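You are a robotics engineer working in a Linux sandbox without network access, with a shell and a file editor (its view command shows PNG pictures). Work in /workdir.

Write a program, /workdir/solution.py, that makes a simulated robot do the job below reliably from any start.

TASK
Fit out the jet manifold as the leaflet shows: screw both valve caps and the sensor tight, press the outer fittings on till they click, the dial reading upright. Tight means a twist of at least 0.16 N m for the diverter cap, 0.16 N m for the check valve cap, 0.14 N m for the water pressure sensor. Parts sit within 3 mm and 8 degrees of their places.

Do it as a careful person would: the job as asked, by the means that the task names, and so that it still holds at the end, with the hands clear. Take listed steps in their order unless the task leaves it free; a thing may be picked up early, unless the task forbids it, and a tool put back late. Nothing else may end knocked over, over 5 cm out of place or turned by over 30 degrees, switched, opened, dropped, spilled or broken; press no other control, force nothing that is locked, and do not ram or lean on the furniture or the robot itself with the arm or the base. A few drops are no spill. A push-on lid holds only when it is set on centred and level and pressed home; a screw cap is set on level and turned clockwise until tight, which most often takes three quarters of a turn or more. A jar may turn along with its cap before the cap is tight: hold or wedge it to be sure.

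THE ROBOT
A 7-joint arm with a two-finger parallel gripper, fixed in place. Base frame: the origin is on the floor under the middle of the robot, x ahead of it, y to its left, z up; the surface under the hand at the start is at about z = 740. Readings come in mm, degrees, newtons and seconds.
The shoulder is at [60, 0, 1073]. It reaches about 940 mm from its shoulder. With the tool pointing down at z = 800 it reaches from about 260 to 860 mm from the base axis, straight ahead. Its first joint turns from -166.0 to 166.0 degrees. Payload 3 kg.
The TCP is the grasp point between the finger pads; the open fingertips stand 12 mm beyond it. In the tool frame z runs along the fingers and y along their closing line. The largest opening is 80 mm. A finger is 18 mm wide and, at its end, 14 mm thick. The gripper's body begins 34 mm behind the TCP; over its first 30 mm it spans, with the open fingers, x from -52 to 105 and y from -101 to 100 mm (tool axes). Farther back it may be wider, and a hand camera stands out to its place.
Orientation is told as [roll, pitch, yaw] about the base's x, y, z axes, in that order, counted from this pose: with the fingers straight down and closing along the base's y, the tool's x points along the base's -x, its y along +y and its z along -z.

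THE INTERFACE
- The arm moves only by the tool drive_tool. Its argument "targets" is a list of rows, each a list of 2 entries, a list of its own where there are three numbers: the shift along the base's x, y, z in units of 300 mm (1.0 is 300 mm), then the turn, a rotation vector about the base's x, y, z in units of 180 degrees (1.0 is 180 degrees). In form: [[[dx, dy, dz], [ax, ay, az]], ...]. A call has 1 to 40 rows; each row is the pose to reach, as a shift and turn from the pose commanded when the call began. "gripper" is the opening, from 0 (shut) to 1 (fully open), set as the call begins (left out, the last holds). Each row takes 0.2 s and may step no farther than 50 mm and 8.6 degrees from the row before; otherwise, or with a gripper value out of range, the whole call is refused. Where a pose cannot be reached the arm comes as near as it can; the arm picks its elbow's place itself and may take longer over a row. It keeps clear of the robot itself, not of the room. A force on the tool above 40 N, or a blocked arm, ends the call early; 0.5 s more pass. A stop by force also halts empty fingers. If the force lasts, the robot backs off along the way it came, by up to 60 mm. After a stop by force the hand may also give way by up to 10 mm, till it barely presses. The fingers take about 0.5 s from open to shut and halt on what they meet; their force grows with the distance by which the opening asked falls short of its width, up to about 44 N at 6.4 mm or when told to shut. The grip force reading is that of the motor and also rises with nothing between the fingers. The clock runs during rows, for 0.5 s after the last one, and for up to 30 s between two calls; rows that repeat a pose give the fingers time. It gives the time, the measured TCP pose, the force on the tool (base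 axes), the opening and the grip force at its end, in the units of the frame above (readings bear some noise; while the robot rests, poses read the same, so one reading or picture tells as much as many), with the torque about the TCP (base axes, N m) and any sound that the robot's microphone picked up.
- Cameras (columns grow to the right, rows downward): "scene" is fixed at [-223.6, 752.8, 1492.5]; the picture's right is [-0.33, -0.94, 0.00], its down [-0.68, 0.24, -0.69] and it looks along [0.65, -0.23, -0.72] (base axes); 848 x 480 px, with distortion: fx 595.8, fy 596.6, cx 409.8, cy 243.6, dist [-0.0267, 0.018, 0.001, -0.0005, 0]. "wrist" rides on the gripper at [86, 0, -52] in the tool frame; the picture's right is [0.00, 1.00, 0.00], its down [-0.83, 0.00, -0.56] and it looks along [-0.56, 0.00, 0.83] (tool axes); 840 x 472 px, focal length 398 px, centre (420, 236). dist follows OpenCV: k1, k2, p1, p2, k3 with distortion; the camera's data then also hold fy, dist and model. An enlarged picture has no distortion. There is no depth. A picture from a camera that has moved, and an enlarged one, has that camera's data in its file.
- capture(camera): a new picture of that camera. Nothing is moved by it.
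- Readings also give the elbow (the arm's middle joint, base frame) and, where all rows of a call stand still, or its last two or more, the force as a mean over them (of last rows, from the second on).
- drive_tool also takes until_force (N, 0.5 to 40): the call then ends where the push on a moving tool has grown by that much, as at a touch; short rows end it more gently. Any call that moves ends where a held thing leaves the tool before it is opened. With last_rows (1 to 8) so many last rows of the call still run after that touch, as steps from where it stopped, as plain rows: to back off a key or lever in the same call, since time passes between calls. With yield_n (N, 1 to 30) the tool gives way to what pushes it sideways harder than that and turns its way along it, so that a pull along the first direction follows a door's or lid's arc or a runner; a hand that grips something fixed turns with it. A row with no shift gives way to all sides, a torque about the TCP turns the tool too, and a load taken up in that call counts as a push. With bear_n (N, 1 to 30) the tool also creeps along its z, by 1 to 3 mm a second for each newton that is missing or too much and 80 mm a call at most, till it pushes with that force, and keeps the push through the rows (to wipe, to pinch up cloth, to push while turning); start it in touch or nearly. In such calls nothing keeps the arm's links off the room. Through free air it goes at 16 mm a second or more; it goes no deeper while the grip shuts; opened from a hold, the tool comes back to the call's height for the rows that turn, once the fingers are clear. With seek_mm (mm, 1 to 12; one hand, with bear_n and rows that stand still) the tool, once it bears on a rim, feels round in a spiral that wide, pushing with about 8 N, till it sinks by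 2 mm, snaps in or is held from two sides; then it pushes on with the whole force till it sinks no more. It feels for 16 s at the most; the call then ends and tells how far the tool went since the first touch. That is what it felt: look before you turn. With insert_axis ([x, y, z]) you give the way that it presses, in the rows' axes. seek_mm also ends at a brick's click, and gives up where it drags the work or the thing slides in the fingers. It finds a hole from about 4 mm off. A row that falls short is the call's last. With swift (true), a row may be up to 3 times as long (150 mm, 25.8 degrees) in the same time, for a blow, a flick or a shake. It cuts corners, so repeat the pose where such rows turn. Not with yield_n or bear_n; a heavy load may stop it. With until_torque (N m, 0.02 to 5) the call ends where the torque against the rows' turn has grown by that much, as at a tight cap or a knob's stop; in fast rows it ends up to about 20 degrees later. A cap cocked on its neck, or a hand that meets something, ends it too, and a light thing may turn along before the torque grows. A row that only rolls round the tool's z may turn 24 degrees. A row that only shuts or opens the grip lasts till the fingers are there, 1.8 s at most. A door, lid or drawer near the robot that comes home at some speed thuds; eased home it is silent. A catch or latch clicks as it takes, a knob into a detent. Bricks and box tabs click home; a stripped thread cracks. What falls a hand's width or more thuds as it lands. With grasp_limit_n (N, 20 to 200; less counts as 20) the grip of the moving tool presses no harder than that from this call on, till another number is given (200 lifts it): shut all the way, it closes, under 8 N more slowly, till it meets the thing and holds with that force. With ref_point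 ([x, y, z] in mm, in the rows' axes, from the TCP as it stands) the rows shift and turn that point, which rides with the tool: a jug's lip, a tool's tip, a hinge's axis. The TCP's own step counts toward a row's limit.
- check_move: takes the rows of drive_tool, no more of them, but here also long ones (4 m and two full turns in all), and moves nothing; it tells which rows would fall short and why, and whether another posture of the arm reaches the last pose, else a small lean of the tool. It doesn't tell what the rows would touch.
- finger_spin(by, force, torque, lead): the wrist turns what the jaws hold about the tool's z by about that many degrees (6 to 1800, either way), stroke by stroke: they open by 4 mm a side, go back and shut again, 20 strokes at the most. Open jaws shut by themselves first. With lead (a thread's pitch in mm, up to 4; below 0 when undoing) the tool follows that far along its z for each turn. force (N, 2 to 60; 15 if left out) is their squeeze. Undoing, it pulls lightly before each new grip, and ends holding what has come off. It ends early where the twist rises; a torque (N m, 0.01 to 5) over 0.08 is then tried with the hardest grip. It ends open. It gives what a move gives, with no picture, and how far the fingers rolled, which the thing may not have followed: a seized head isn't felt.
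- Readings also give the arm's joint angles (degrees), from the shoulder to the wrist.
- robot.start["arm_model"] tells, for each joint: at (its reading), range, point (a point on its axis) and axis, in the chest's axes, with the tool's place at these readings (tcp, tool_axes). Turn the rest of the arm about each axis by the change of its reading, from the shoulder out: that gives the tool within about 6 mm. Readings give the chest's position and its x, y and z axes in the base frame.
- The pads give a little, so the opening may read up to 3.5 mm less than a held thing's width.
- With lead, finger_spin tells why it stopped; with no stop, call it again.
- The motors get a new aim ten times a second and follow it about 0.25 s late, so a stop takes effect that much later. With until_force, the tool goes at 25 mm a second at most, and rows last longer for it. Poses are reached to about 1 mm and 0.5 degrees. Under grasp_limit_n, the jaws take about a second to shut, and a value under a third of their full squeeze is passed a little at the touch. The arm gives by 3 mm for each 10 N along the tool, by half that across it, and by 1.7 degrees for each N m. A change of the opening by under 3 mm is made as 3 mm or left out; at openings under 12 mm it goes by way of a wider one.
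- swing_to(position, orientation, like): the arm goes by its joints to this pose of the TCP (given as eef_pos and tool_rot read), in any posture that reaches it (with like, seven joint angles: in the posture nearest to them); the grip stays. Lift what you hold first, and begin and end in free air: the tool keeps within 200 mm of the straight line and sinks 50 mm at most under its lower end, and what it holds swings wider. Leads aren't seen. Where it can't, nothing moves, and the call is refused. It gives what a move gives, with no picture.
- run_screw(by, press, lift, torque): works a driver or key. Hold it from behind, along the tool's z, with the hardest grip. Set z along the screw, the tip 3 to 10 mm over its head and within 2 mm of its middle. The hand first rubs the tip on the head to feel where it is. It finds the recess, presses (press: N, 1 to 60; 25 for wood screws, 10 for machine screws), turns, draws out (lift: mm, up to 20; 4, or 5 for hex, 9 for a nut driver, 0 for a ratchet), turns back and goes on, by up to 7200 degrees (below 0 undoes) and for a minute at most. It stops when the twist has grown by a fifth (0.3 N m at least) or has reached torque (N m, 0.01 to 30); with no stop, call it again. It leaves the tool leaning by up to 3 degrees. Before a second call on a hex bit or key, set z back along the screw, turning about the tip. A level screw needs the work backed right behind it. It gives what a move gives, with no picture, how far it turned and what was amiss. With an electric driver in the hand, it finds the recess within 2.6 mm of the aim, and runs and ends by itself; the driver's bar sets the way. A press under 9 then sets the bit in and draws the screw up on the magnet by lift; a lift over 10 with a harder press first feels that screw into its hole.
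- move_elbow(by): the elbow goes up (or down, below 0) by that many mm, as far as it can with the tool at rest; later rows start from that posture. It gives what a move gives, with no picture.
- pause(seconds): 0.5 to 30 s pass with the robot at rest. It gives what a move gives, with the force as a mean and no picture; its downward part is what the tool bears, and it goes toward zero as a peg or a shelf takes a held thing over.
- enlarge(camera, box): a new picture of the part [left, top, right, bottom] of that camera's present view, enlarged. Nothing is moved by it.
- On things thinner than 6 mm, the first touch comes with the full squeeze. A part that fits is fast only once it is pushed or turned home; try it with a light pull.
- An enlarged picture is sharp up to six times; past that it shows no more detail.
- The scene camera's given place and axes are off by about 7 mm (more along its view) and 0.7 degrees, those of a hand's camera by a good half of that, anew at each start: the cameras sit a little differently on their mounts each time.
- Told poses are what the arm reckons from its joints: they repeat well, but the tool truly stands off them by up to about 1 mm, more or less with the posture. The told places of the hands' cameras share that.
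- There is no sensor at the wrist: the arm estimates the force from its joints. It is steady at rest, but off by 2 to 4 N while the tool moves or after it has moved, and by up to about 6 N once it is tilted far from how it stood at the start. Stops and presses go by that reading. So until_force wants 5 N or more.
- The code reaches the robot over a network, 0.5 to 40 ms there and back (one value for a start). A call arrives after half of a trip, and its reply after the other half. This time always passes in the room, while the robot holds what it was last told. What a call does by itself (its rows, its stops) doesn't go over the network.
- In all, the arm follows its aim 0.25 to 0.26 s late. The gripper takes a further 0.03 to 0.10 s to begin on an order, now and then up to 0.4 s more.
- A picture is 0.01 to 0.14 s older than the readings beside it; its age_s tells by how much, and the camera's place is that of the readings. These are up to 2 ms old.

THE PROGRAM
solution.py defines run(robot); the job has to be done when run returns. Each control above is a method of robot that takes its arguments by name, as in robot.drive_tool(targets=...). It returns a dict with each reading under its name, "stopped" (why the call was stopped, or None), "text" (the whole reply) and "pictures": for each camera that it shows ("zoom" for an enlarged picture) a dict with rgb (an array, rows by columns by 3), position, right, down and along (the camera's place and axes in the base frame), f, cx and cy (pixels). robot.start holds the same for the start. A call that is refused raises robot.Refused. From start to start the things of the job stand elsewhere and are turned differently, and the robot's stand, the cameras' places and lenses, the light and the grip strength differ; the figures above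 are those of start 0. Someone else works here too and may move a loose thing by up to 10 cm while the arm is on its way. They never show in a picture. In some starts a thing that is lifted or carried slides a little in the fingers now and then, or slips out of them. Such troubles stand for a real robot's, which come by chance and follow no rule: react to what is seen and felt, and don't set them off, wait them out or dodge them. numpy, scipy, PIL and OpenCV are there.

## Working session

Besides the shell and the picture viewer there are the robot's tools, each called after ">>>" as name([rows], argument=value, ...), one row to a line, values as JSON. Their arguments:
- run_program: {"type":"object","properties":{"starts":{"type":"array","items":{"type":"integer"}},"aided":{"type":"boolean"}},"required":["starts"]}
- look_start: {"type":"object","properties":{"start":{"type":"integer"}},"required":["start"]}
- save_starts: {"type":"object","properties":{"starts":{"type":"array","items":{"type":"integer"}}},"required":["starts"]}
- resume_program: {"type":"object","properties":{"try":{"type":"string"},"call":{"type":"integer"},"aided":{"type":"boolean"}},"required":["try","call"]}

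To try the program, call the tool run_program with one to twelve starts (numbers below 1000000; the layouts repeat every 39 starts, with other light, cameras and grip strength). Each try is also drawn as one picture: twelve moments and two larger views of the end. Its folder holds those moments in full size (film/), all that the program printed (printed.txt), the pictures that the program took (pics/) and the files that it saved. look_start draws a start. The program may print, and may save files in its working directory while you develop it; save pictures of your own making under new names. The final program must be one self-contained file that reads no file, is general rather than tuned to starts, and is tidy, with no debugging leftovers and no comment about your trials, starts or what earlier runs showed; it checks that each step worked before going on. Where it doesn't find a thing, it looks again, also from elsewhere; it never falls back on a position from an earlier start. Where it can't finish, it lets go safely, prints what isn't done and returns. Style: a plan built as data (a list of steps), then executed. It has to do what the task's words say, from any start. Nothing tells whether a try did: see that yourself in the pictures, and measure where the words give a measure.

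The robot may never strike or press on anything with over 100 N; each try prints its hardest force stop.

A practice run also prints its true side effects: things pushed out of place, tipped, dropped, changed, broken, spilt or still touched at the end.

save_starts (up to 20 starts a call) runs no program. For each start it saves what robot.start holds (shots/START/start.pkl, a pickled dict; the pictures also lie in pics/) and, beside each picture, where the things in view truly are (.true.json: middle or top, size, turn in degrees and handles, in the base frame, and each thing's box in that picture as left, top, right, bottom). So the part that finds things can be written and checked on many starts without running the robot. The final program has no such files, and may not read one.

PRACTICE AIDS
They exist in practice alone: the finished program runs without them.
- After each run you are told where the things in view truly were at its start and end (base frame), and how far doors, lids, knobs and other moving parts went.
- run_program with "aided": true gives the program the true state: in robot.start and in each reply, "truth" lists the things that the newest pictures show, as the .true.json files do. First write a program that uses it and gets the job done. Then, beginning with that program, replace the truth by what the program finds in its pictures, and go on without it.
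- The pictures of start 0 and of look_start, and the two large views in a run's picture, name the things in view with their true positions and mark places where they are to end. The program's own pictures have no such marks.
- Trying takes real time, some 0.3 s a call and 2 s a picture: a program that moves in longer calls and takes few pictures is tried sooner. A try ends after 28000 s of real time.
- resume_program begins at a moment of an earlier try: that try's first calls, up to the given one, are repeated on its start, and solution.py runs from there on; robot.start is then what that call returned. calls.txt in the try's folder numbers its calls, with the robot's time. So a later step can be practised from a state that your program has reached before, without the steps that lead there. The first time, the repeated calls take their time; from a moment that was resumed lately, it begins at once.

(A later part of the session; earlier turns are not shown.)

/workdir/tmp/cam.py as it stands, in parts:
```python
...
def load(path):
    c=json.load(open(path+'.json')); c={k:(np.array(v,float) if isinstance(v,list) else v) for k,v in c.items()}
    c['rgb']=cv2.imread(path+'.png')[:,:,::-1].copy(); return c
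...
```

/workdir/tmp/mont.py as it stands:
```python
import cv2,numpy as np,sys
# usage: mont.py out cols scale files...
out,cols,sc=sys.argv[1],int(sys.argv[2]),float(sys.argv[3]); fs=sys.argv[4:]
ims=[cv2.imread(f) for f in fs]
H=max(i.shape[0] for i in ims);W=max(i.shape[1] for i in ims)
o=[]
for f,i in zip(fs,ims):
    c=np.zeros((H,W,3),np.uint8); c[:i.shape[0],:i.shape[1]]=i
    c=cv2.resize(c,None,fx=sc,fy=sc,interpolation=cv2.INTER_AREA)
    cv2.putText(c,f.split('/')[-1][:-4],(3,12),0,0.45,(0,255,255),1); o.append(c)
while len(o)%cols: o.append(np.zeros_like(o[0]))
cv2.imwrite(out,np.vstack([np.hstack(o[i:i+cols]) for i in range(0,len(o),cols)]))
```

View /workdir/tmp/a.png

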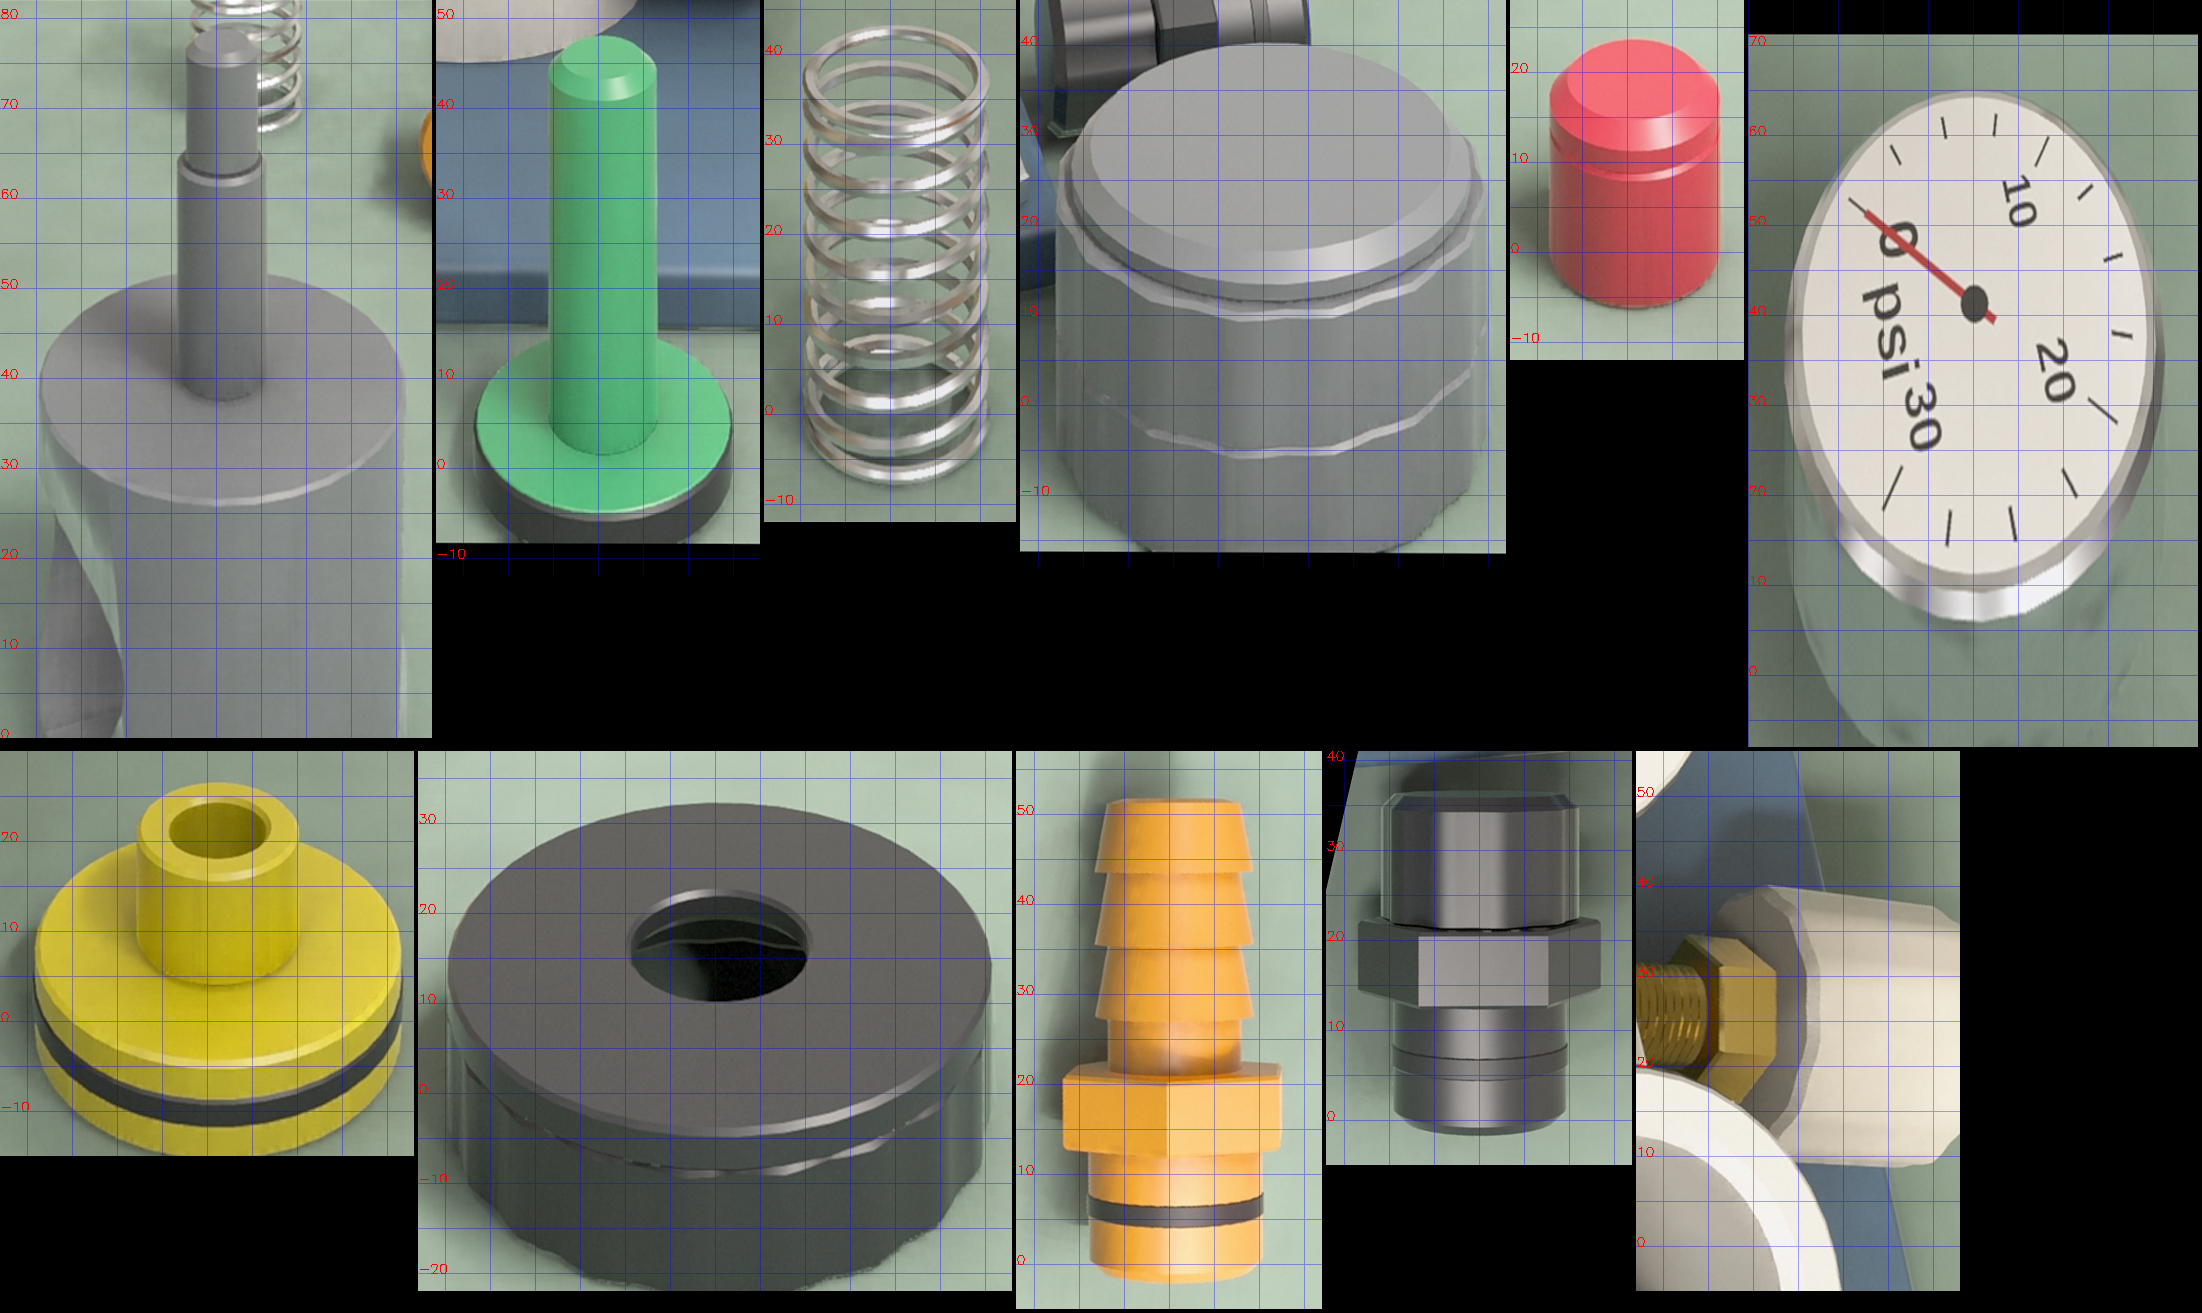

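```bash
cd /workdir
cat > dev/kin.py <<'E'
class Kinematics:
    """The arm's joints as a product of turns, for many postures at once."""

    def __init__(self, start):
        model = start["arm_model"]
        axes = np.array(start["chest axes"], float).T
        origin = np.array(start["chest position"], float)
        self.home = np.array(model["at"], float)
        self.low, self.high = np.array(model["range"], float).T
        self.points = np.array(model["point"]) @ axes.T + origin
        self.axes = unit(np.array(model["axis"]) @ axes.T)
        self.tcp = axes @ model["tcp"] + origin
        self.tool = Rotation.from_matrix(axes @ np.array(model["tool_axes"]).T).as_matrix()

    def forward(self, q):
        """Joint points, joint axes, TCP and tool axes for postures q (n, 7)."""
        rot, shift = np.tile(np.eye(3), (len(q), 1, 1)), np.zeros((len(q), 3))
        points, axes = [], []
        for j in range(7):
            points.append(rot @ self.points[j] + shift)
            axes.append(rot @ self.axes[j])
            rot = rot @ turn(np.outer(q[:, j] - self.home[j], self.axes[j]))
            shift = points[-1] - rot @ self.points[j]
        return np.stack(points, 1), np.stack(axes, 1), rot @ self.tcp + shift, rot @ self.tool

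    def inverse(self, p, rot, seed=None):
        """Elbow-up postures for poses p (n, 3), rot (n, 3, 3); and which are reached."""
        bearing = np.degrees(np.arctan2(p[:, 1], p[:, 0] - self.points[0, 0]))
        q = np.tile([0., 30, 0, 110, 0, 45, 0], (len(p), 1))
        q[:, 0] = bearing
        heading = np.degrees(np.arctan2(-rot[:, 0, 1], rot[:, 1, 1]))
        q[:, 6] = wrap(bearing - heading + 45) - 45
        if seed is not None:
            q[:] = seed
        low, high = self.low + JOINT_MARGIN, self.high - JOINT_MARGIN
        for k in range(45):
            points, axes, tcp, tool = self.forward(q)
            miss = np.hstack([(p - tcp) / 300, Rotation.from_matrix(
                rot @ tool.transpose(0, 2, 1)).as_rotvec()])
            jac = np.concatenate([np.cross(axes, tcp[:, None] - points) / 300, axes], 2)
            pinv = jac @ np.linalg.inv(jac.transpose(0, 2, 1) @ jac + 1e-3 * np.eye(6))
            wish = np.radians(q) * [0, 0, -.5, 0, -.25, 0, 0] * (k < 35)
            miss_left = miss - np.einsum("nji,nj->ni", jac, wish)
            step = np.degrees(wish + np.einsum("nji,ni->nj", pinv, miss_left))
            step /= np.maximum(1, np.abs(step).max(1, keepdims=True) / 15)
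            q = np.clip(q + step, low, high)
        return q, np.linalg.norm(miss, axis=1) < 2e-3
E
cat > dev/head0.py <<'E'
import math, pickle
import cv2
import numpy as np
from scipy.spatial.transform import Rotation
JOINT_MARGIN=np.array([6,6,6,14,6,6,6])
DOWN=np.diag([-1.,1.,-1.]); X,Y,Z=np.eye(3)
def unit(v): return v/np.linalg.norm(v,axis=-1,keepdims=True)
def wrap(a): return (a+180)%360-180
def turn(v): return Rotation.from_rotvec(v,degrees=True).as_matrix()
def rot_of(rpy): return Rotation.from_euler('xyz',rpy,degrees=True).as_matrix()@DOWN
def rpy_of(R): return Rotation.from_matrix(R@DOWN).as_euler('xyz',degrees=True)
def rv(R): return Rotation.from_matrix(R).as_rotvec(degrees=True)
E
cat > dev/exp_arm.py <<'E'
def proj(c,P):
    P=np.asarray(P,float)-c['position']; z=P@c['along']; return np.stack([c['cx']+c['f']*(P@c['right'])/z,c['cy']+c['f']*(P@c['down'])/z],-1)
class Arm:
    def __init__(s,robot):
        s.r=robot; s.k=Kinematics(robot.start); s.take(robot.start); s.pc,s.Rc=s.p,s.R
    def take(s,o):
        s.o=o; s.p=np.array(o['eef_pos'],float); s.R=rot_of(o['tool_rot']); s.q=np.array(o['joint angles']); return o
    def show(s,tag,p=None,R=None):
        o=s.o; p=s.pc if p is None else p; R=s.Rc if R is None else R
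        print(tag,'t',o['time'],'p',s.p.round(1),'err',(s.p-p).round(1),rv(s.R@R.T).round(1),'F',o['wrist_force'],'T',o['ft_torque'],'w',o['grip_width'],o['grip_force'],o['stopped'] or '',{k:v for k,v in o.items() if k not in KNOWN})
    def swing(s,p,R):
        q,ok=s.k.inverse(np.array([p],float),R[None])
        s.take(s.r.swing_to(position=[float(v) for v in p],orientation=[float(v) for v in rpy_of(R)],like=[float(v) for v in q[0]])); s.pc,s.Rc=np.array(p,float),R
        s.show('swing'); print('   ik',ok,q[0].round(),s.q.round())
    def go(s,p,R=None,step=30,ang=6,hold=0,**k):
        R=s.Rc if R is None else R; p=np.array(p,float)
        d=p-s.pc; w=rv(R@s.Rc.T); n=max(1,math.ceil(np.linalg.norm(d)/step),math.ceil(np.linalg.norm(w)/ang))
        f=[i/n for i in range(1,n+1)]+[1]*hold
        o=s.take(s.r.drive_tool(targets=[[list(map(float,d*i/300)),list(map(float,w*i/180))] for i in f],**k))
        s.pc,s.Rc=p,R; s.show('go')
        if o['stopped']: s.pc,s.Rc=s.p,s.R
        return o
    def pause(s,t=.5): s.take(s.r.pause(seconds=t)); s.show('pause')
    def look(s,P,yaw,el,dist):
        R=turn(Z*yaw)@turn(Y*(el-56))@DOWN
        s.swing(np.array(P,float)-R@np.array([-0.562,0,0.827])*dist-R@np.array([86,0,-52.]),R)
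    def shot(s,P=None,w=280):
        if P is None: o=s.r.capture(camera='wrist')
        else:
            A=s.R@np.array([[0,1,0],[-.827,0,-.562],[-.562,0,.827]]).T
            u,v=proj(dict(position=s.p+s.R@[86,0,-52],right=A[:,0],down=A[:,1],along=A[:,2],f=397.7,cx=420,cy=236),P); h=w*472/840
            u=min(max(u,w/2),840-w/2); v=min(max(v,h/2),472-h/2)
            o=s.r.enlarge(camera='wrist',box=[int(u-w/2),int(v-h/2),int(u+w/2),int(v+h/2)])
        LOG.append((P,s.p.copy(),s.R.copy(),list(o['pictures'].values())[0])); return o
LOG=[]
KNOWN={'stopped','text','time','eef_pos','tool_rot','wrist_force','ft_torque','grip_width','grip_force','joint angles','elbow',"joints allow a turn about the tool's z of",'chest position','chest axes','pictures','truth'}
E
cat dev/head0.py dev/kin.py dev/exp_arm.py > solution.py; cat >> solution.py <<'E'
def run(robot):
    a=Arm(robot); T={t['name']:t for t in robot.start['truth']}
    a.swing([550,0,1000],DOWN); a.pause(); a.pause(); a.pause(2)
    a.go([550,0,900]); a.pause(); a.pause(); a.pause(2)
    a.go([551,0,900]); a.pause(); a.go([551.5,0.5,900]); a.pause(); a.go([551.5,0.5,900.5]); a.pause()
    a.go([600,-50,1000],hold=2); a.pause(); a.pause()
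    o=a.shot(); print(o.keys(),o['text'])
    for n in ('water pressure sensor','pressure gauge','valve handwheel'):
        P=T[n]['centre']; print(T[n])
        for yaw,el,d in ((0,56,260),(-20,14,330) if n!='water pressure sensor' else (-70,70,250)):
            a.look(P,yaw,el,d); a.pause(); a.shot(P,150)
        a.swing([550,0,1000],DOWN)
    for yaw,P,d in ((0,[680,60,800],290),(90,[680,100,800],290),(-90,[680,0,800],350),(90,[620,380,850],400),(60,[800,380,850],400),(-60,[750,-350,780],400),(-90,[700,-400,780],450),(0,[900,0,800],500)):
        a.look(P,yaw,56,d); a.pause(); a.shot()
    pickle.dump(LOG,open('log.pkl','wb'))
E
python3 -c "
import json
for i in (14,18,9,1,34,36): print(i,[(t['name'][:8],t['centre'],t['yaw']) for t in json.load(open(f'shots/{i}/pics/000_scene.true.json'))['things'] if t['name'] in ('water pressure sensor','pressure gauge','valve handwheel')])"
```

```text
14 [('valve ha', [618.0, 76.0, 752.0], -70.0), ('pressure', [543.0, -39.0, 760.0], 136.0), ('water pr', [748.0, -174.0, 755.0], 141.0)]
18 [('valve ha', [756.0, 272.0, 752.0], 9.0), ('pressure', [565.0, -135.0, 760.0], -91.0), ('water pr', [451.0, -99.0, 755.0], 14.0)]
9 [('valve ha', [494.0, -244.0, 752.0], -25.0), ('pressure', [277.0, -402.0, 760.0], 43.0), ('water pr', [540.0, -322.0, 763.0], 154.0)]
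1 [('valve ha', [759.0, 342.0, 752.0], -74.0), ('pressure', [773.0, -43.0, 760.0], -54.0), ('water pr', [685.0, -120.0, 755.0], 39.0)]
34 [('valve ha', [783.0, 158.0, 752.0], 68.0), ('pressure', [798.0, 54.0, 760.0], -58.0), ('water pr', [793.0, -259.0, 755.0], 174.0)]
36 [('valve ha', [790.0, 109.0, 752.0], 67.0), ('pressure', [690.0, -261.0, 760.0], 104.0), ('water pr', [777.0, 226.0, 755.0], 162.0)]
```

```bash
cd /workdir; sed -i 's/(-20,14,330) if n/(55,14,280) if n/' solution.py
```

```text
(no output)
```

>>> run_program(starts=[14], aided=true)

```text
start 14: the program ran to its end; ended at 83 s after 63 calls; force stops 0; side effects: none; picture: runs/008_start14/film.png
truly, at the start (base frame, mm): diverter gate middle [471.0, 168.0, 778.0], turned -117.0 degrees; stem gland middle [783.0, 220.0, 751.0], turned 114.0 degrees; check valve poppet middle [596.0, 163.0, 763.0], turned -31.0 degrees; coil spring middle [856.0, 240.0, 759.0], turned 119.0 degrees; diverter cap middle [644.0, -164.0, 748.0], turned -54.0 degrees; valve handwheel middle [618.0, 76.0, 752.0], turned -70.0 degrees; check valve cap middle [842.0, 84.0, 755.0], turned 14.0 degrees; hose barb middle [559.0, -124.0, 751.0], turned 12.0 degrees; hose barb middle [551.0, 275.0, 751.0], turned 166.0 degrees; hose barb middle [829.0, -139.0, 751.0], turned 157.0 degrees; blanking stopper middle [451.0, -86.0, 752.0], turned 171.0 degrees; pressure gauge middle [543.0, -39.0, 760.0], turned 136.0 degrees; water pressure sensor middle [748.0, -174.0, 755.0], turned 141.0 degrees; drain cap middle [462.0, -146.0, 750.0], turned 56.0 degrees
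truly, at the end (base frame, mm): diverter gate middle [471.0, 168.0, 778.0], turned -117.0 degrees; stem gland middle [783.0, 220.0, 751.0], turned 114.0 degrees; check valve poppet middle [596.0, 163.0, 763.0], turned -31.0 degrees; coil spring middle [856.0, 240.0, 759.0], turned 119.0 degrees; diverter cap middle [644.0, -164.0, 748.0], turned -54.0 degrees; valve handwheel middle [618.0, 76.0, 752.0], turned -70.0 degrees; check valve cap middle [842.0, 84.0, 755.0], turned 14.0 degrees; hose barb middle [559.0, -124.0, 751.0], turned 12.0 degrees; hose barb middle [551.0, 275.0, 751.0], turned 166.0 degrees; hose barb middle [829.0, -139.0, 751.0], turned 157.0 degrees; blanking stopper middle [451.0, -86.0, 752.0], turned 171.0 degrees; pressure gauge middle [543.0, -39.0, 760.0], turned 136.0 degrees; water pressure sensor middle [748.0, -174.0, 755.0], turned 141.0 degrees; drain cap middle [462.0, -146.0, 750.0], turned 56.0 degrees; gauge stand middle [837.0, -22.0, 748.0], turned -90.0 degrees; manifold leaflet middle [984.0, 0.0, 873.0], turned -90.0 degrees
truly, parts that move: bench grinder wheels turns from 0 (shut) to 180 (open) degrees: 0 at the start, 0 to 0 on the way, 0 at the end; bench grinder switch turns from -7 (shut) to 7 (open) degrees: -7 at the start, -7 to -7 on the way, -7 at the end
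e t 58.4 p [679.6  23.2 987.4] err [-0.4  0.2 -0.4] [0.  0.  0.1] F [-1.4, -1.3, -0.6] T [0.15, -0.1, 0.04] w 79.9 0.1  {'mean force': [-1.43, -1.31, -0.57]}
swing t 63.5 p [ 680.1  110.6 1037.6] err [ 0.1 -0.1  0.1] [0.1 0.2 0.2] F [-1.2, -0.3, -0.4] T [0.02, -0.1, -0.09] w 79.9 0.1  {}
   ik [ True] [ 10.  16.  -0. 103.  -0.  62. 100.] [ 12.  16.  -2. 102.   1.  62.  99.]
pause t 64.5 p [ 680.1  110.5 1037.6] err [ 0.1 -0.2  0.1] [-0.   0.1  0.2] F [-1.2, -0.4, -0.4] T [0.02, -0.12, -0.09] w 79.9 0.0  {'mean force': [-1.23, -0.34, -0.42]}
swing t 69.2 p [ 619.5  241.3 1128.7] err [-0.5  0.1 -0.1] [ 0.  -0.1  0.1] F [-0.6, -1.2, -1.2] T [0.06, -0.3, -0.06] w 79.9 0.1  {}
   ik [ True] [ 23.   9.  -0.  98.  -0.  73. -67.] [ 23.   9.   0.  99.  -0.  72. -67.]
pause t 70.2 p [ 619.5  241.3 1128.5] err [-0.5  0.1 -0.3] [-0.  -0.1  0. ] F [-0.6, -1.2, -1.2] T [0.06, -0.29, -0.06] w 79.9 0.0  {'mean force': [-0.62, -1.24, -1.25]}
swing t 71.9 p [ 731.   259.7 1129.1] err [ 0.4 -0.1  0.3] [ 0.   0.2 -0.2] F [-0.4, -1.6, -0.2] T [0.0, 0.02, 0.22] w 79.9 0.1  {}
   ik [ True] [ 21.  33.  -0.  63.  -0.  84. -39.] [ 21.  33.   0.  62.  -0.  84. -39.]
pause t 73.0 p [ 730.9  259.8 1129.1] err [0.3 0.  0.3] [-0.   0.1 -0.1] F [-0.2, -2.3, -0.3] T [0.11, 0.05, 0.15] w 79.9 0.1  {'mean force': [-0.2, -2.27, -0.28]}
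swing t 75.7 p [ 680.3 -229.8 1059.1] err [-0.3 -0.   0.3] [ 0.2  0.  -0. ] F [-0.4, -0.4, -1.2] T [0.1, 0.07, -0.02] w 79.9 0.1  {}
   ik [ True] [-20.  21.  -0.  92.  -0.  67.  40.] [-19.  20.  -2.  92.   1.  67.  39.]
pause t 76.7 p [ 680.3 -229.8 1058.9] err [-0.3 -0.   0.1] [0.2 0.  0.1] F [-0.4, -0.4, -1.2] T [0.11, 0.09, -0.02] w 79.9 0.0  {'mean force': [-0.35, -0.42, -1.25]}
swing t 78.2 p [ 700.1 -233.5 1099.9] err [ 0.1 -0.4 -0.2] [ 0.   0.  -0.1] F [-2.1, -1.8, -1.4] T [0.13, -0.18, 0.01] w 79.9 0.0  {}
   ik [ True] [-20.  23.  -0.  82.  -0.  75.  70.] [-19.  23.  -1.  82.   0.  74.  70.]
pause t 79.2 p [ 700.2 -233.4 1100.1] err [ 0.2 -0.3 -0.1] [ 0.  -0.1 -0. ] F [-2.0, -1.9, -1.4] T [0.15, -0.17, 0.01] w 79.9 0.0  {'mean force': [-2.0, -1.88, -1.38]}
swing t 81.6 p [ 7.0520e+02 -4.0000e-01  1.1609e+03] err [ 0.2 -0.4 -0.6] [0.1 0.2 0.2] F [-0.8, -0.9, -0.8] T [0.18, -0.1, 0.06] w 79.9 0.1  {}
   ik [ True] [-0. 16. -0. 85. -0. 80. -0.] [-0. 16.  0. 84.  0. 80. -0.]
pause t 82.6 p [ 7.0530e+02 -4.0000e-01  1.1612e+03] err [ 0.3 -0.4 -0.3] [0.2 0.2 0.1] F [-0.7, -1.1, -0.4] T [0.11, -0.08, 0.06] w 79.9 0.0  {'mean force': [-0.74, -1.16, -0.48]}
```

```bash
cd /workdir; head -42 runs/008_start14/printed.txt | cut -c1-220
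```

```text
swing t 1.7 p [ 5.4990e+02 -5.0000e-01  1.0001e+03] err [-0.1 -0.5  0.1] [ 0.   0.1 -0.1] F [-1.4, -0.4, -0.5] T [-0.24, -0.12, -0.18] w 79.9 0.0  {}
   ik [ True] [ -0.  -5.   0. 135.  -0.  49.  -0.] [  1.  -5.  -1. 135.  -0.  49.   0.]
pause t 2.8 p [ 549.8    0.  1000.3] err [-0.2  0.   0.3] [0. 0. 0.] F [-1.5, -0.4, -0.5] T [-0.23, -0.12, -0.18] w 79.9 0.1  {'mean force': [-1.5, -0.42, -0.58]}
pause t 3.8 p [ 549.8    0.  1000.2] err [-0.2  0.   0.2] [0. 0. 0.] F [-1.5, -0.4, -0.6] T [-0.23, -0.13, -0.18] w 79.9 0.0  {'mean force': [-1.49, -0.44, -0.58]}
pause t 6.3 p [ 549.8    0.  1000.3] err [-0.2  0.   0.3] [0. 0. 0.] F [-1.5, -0.5, -0.6] T [-0.24, -0.13, -0.18] w 79.9 0.0  {'mean force': [-1.52, -0.42, -0.6]}
go t 7.6 p [550.4  -0.  900.5] err [ 0.4 -0.   0.5] [0. 0. 0.] F [-1.3, -1.1, -0.7] T [0.21, -0.28, 0.0] w 79.9 0.0  {}
pause t 8.6 p [550.3  -0.  900.3] err [ 0.3 -0.   0.3] [0. 0. 0.] F [-1.3, -1.1, -0.9] T [0.22, -0.28, 0.0] w 79.9 0.0  {'mean force': [-1.3, -1.14, -0.93]}
pause t 9.6 p [550.3  -0.  900.3] err [ 0.3 -0.   0.3] [0. 0. 0.] F [-1.3, -1.2, -0.9] T [0.22, -0.27, -0.01] w 79.9 0.1  {'mean force': [-1.31, -1.16, -0.94]}
pause t 12.1 p [550.3  -0.  900.3] err [ 0.3 -0.   0.3] [0. 0. 0.] F [-1.3, -1.2, -0.9] T [0.22, -0.28, 0.0] w 79.9 0.0  {'mean force': [-1.32, -1.17, -0.91]}
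go t 12.8 p [550.3  -0.  900.3] err [-0.7 -0.   0.3] [0. 0. 0.] F [-1.3, -1.1, -0.9] T [0.22, -0.28, 0.0] w 79.9 0.1  {}
pause t 13.9 p [550.3  -0.  900.3] err [-0.7 -0.   0.3] [0. 0. 0.] F [-1.3, -1.2, -1.0] T [0.22, -0.29, 0.01] w 79.9 0.1  {'mean force': [-1.33, -1.15, -0.93]}
go t 14.6 p [5.516e+02 2.000e-01 9.002e+02] err [ 0.1 -0.3  0.2] [0. 0. 0.] F [-1.9, -1.3, -0.8] T [-0.01, -0.17, 0.04] w 79.9 0.1  {}
pause t 15.6 p [5.516e+02 2.000e-01 9.003e+02] err [ 0.1 -0.3  0.3] [0. 0. 0.] F [-1.8, -1.3, -0.7] T [0.0, -0.17, 0.03] w 79.9 0.1  {'mean force': [-1.88, -1.31, -0.77]}
go t 16.3 p [5.516e+02 2.000e-01 9.003e+02] err [ 0.1 -0.3 -0.2] [0. 0. 0.] F [-1.9, -1.3, -0.8] T [-0.01, -0.17, 0.03] w 79.9 0.1  {}
pause t 17.3 p [5.516e+02 2.000e-01 9.003e+02] err [ 0.1 -0.3 -0.2] [0. 0. 0.] F [-1.8, -1.3, -0.8] T [-0.02, -0.17, 0.03] w 79.9 0.1  {'mean force': [-1.86, -1.31, -0.76]}
go t 19.2 p [599.8 -49.6 999.9] err [-0.2  0.4 -0.1] [0. 0. 0.] F [-0.4, -0.9, -1.7] T [-0.02, 0.13, 0.04] w 79.9 0.1  {'mean force': [-0.33, -1.18, -1.3]}
pause t 20.2 p [ 599.8  -49.6 1000. ] err [-0.2  0.4  0. ] [0. 0. 0.] F [-0.3, -0.9, -1.8] T [-0.02, 0.12, 0.04] w 79.9 0.1  {'mean force': [-0.38, -0.9, -1.74]}
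pause t 21.2 p [599.8 -49.6 999.9] err [-0.2  0.4 -0.1] [0. 0. 0.] F [-0.4, -0.9, -1.8] T [-0.01, 0.12, 0.04] w 79.9 0.0  {'mean force': [-0.37, -0.91, -1.75]}
dict_keys(['stopped', 'text', 'taken', 'truth', 'pictures']) taken
{'name': 'water pressure sensor', 'centre': [748.0, -174.0, 755.0], 'size': [30.0, 30.0, 50.0], 'yaw': 141.0, 'tilt': 90, 'foot_top_z': [740.0, 770.0]}
swing t 22.7 p [ 687.5 -174.4  917.4] err [-0.4 -0.4 -0.6] [ 0.1  0.1 -0.1] F [-1.4, -0.5, -0.7] T [-0.04, -0.08, 0.11] w 79.9 0.0  {}
   ik [ True] [-15.  28.  -0. 103.  -0.  49. -16.] [-15.  28.  -0. 103.   0.  49. -16.]
pause t 23.7 p [ 687.6 -174.1  917.7] err [-0.3 -0.1 -0.3] [0. 0. 0.] F [-1.6, 0.2, -0.3] T [0.01, -0.15, 0.13] w 79.9 0.1  {'mean force': [-1.56, 0.13, -0.4]}
swing t 25.9 p [ 742.7 -159.4  918.1] err [-0.   0.1 -0.2] [ 0.3  0.1 -0.1] F [-1.1, -0.9, -1.3] T [-0.12, -0.1, -0.08] w 79.9 0.0  {}
   ik [ True] [-18.  41.   3.  79.  10.  68.  50.] [-18.  41.   2.  79.  11.  68.  50.]
pause t 27.0 p [ 742.7 -159.6  918.3] err [-0.  -0.1 -0. ] [0.2 0.1 0. ] F [-1.1, -0.9, -1.3] T [-0.11, -0.09, -0.08] w 79.9 0.1  {'mean force': [-1.09, -0.91, -1.2]}
swing t 29.3 p [5.498e+02 5.000e-01 9.997e+02] err [-0.2  0.5 -0.3] [ 0.  -0.1  0.2] F [-1.4, -0.4, -0.2] T [0.11, -0.25, -0.07] w 79.9 0.0  {}
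   ik [ True] [ -0.  -5.   0. 135.  -0.  49.  -0.] [ -2.  -5.   2. 135.   0.  49.  -0.]
{'name': 'pressure gauge', 'centre': [543.0, -39.0, 760.0], 'size': [42.0, 42.0, 40.0], 'yaw': 136.0, 'tilt': 0, 'foot_top_z': [740.0, 780.0]}
swing t 30.4 p [482.6 -39.5 922.9] err [-0.3 -0.5 -0.1] [ 0.1 -0.1  0. ] F [-0.7, -1.1, 0.0] T [0.18, -0.13, 0.02] w 79.9 0.0  {}
   ik [ True] [ -5.  -6.   0. 151.  -0.  35.  -5.] [ -4.  -6.  -1. 151.  -0.  35.  -5.]
pause t 31.5 p [482.8 -39.2 922.9] err [-0.1 -0.2 -0.1] [0. 0. 0.] F [-0.8, -1.1, 0.0] T [0.19, -0.12, 0.02] w 79.9 0.1  {'mean force': [-0.77, -1.12, -0.06]}
swing t 35.5 p [ 443.9 -180.6  845.5] err [ 0.2  0.3 -0.2] [0.  0.2 0. ] F [-2.7, 0.9, -0.6] T [0.12, -0.38, -0.22] w 79.9 0.1  {}
   ik [ True] [ -42.   11.    5.  145.   64.   47. -147.] [ -38.   11.    1.  145.   64.   48. -147.]
pause t 36.5 p [ 444.  -180.5  845.6] err [ 0.3  0.4 -0.1] [0.  0.2 0. ] F [-2.7, 0.8, -0.6] T [0.12, -0.38, -0.22] w 79.9 0.1  {'mean force': [-2.75, 0.85, -0.56]}
swing t 40.7 p [ 5.4990e+02 -1.0000e-01  1.0003e+03] err [-0.1 -0.1  0.3] [0.  0.2 0. ] F [-2.4, -2.3, -0.7] T [0.22, -0.24, -0.05] w 79.9 0.1  {}
   ik [ True] [ -0.  -5.   0. 135.  -0.  49.  -0.] [ -2.  -5.   2. 135.   0.  50.  -0.]
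{'name': 'valve handwheel', 'centre': [618.0, 76.0, 752.0], 'size': [38.0, 38.0, 24.0], 'yaw': -70.0, 'tilt': 0, 'foot_top_z': [740.0, 764.0]}
swing t 41.8 p [557.8  76.2 914.4] err [-0.1  0.2 -0.6] [-0.1  0.3  0. ] F [-1.8, -1.0, -0.5] T [0.08, -0.11, -0.04] w 79.9 0.2  {}
   ik [ True] [  9.   6.  -0. 136.  -0.  37.   9.] [  2.   7.   6. 136.  -1.  38.  10.]
pause t 42.8 p [557.9  75.9 914.8] err [ 0.  -0.1 -0.2] [ 0.1  0.2 -0. ] F [-1.9, -1.6, -0.7] T [0.12, -0.09, -0.02] w 79.9 0.1  {'mean force': [-1.86, -1.59, -0.68]}
swing t 47.1 p [518.6 -65.8 838. ] err [-0.1  0.1  0.3] [-0.1  0.2 -0.3] F [-2.0, 0.0, 0.4] T [-0.13, -0.22, -0.36] w 79.9 0.0  {}
```

```bash
cd /workdir; cat > tmp/t.py <<'E'
import pickle,cv2,numpy as np
log=pickle.load(open('runs/008_start14/log.pkl','rb'))
for i,(n,p,R,c) in enumerate(log):
    cv2.imwrite(f'tmp/L{i:02d}.png',c['rgb'][:,:,::-1])
E
python3 tmp/t.py; python3 tmp/mont.py tmp/a.png 3 .7 tmp/L0[1-6].png;  python3 tmp/mont.py tmp/b.png 2 1 tmp/L0[7-9].png tmp/L1[0-4].png
```

```text
(no output)
```

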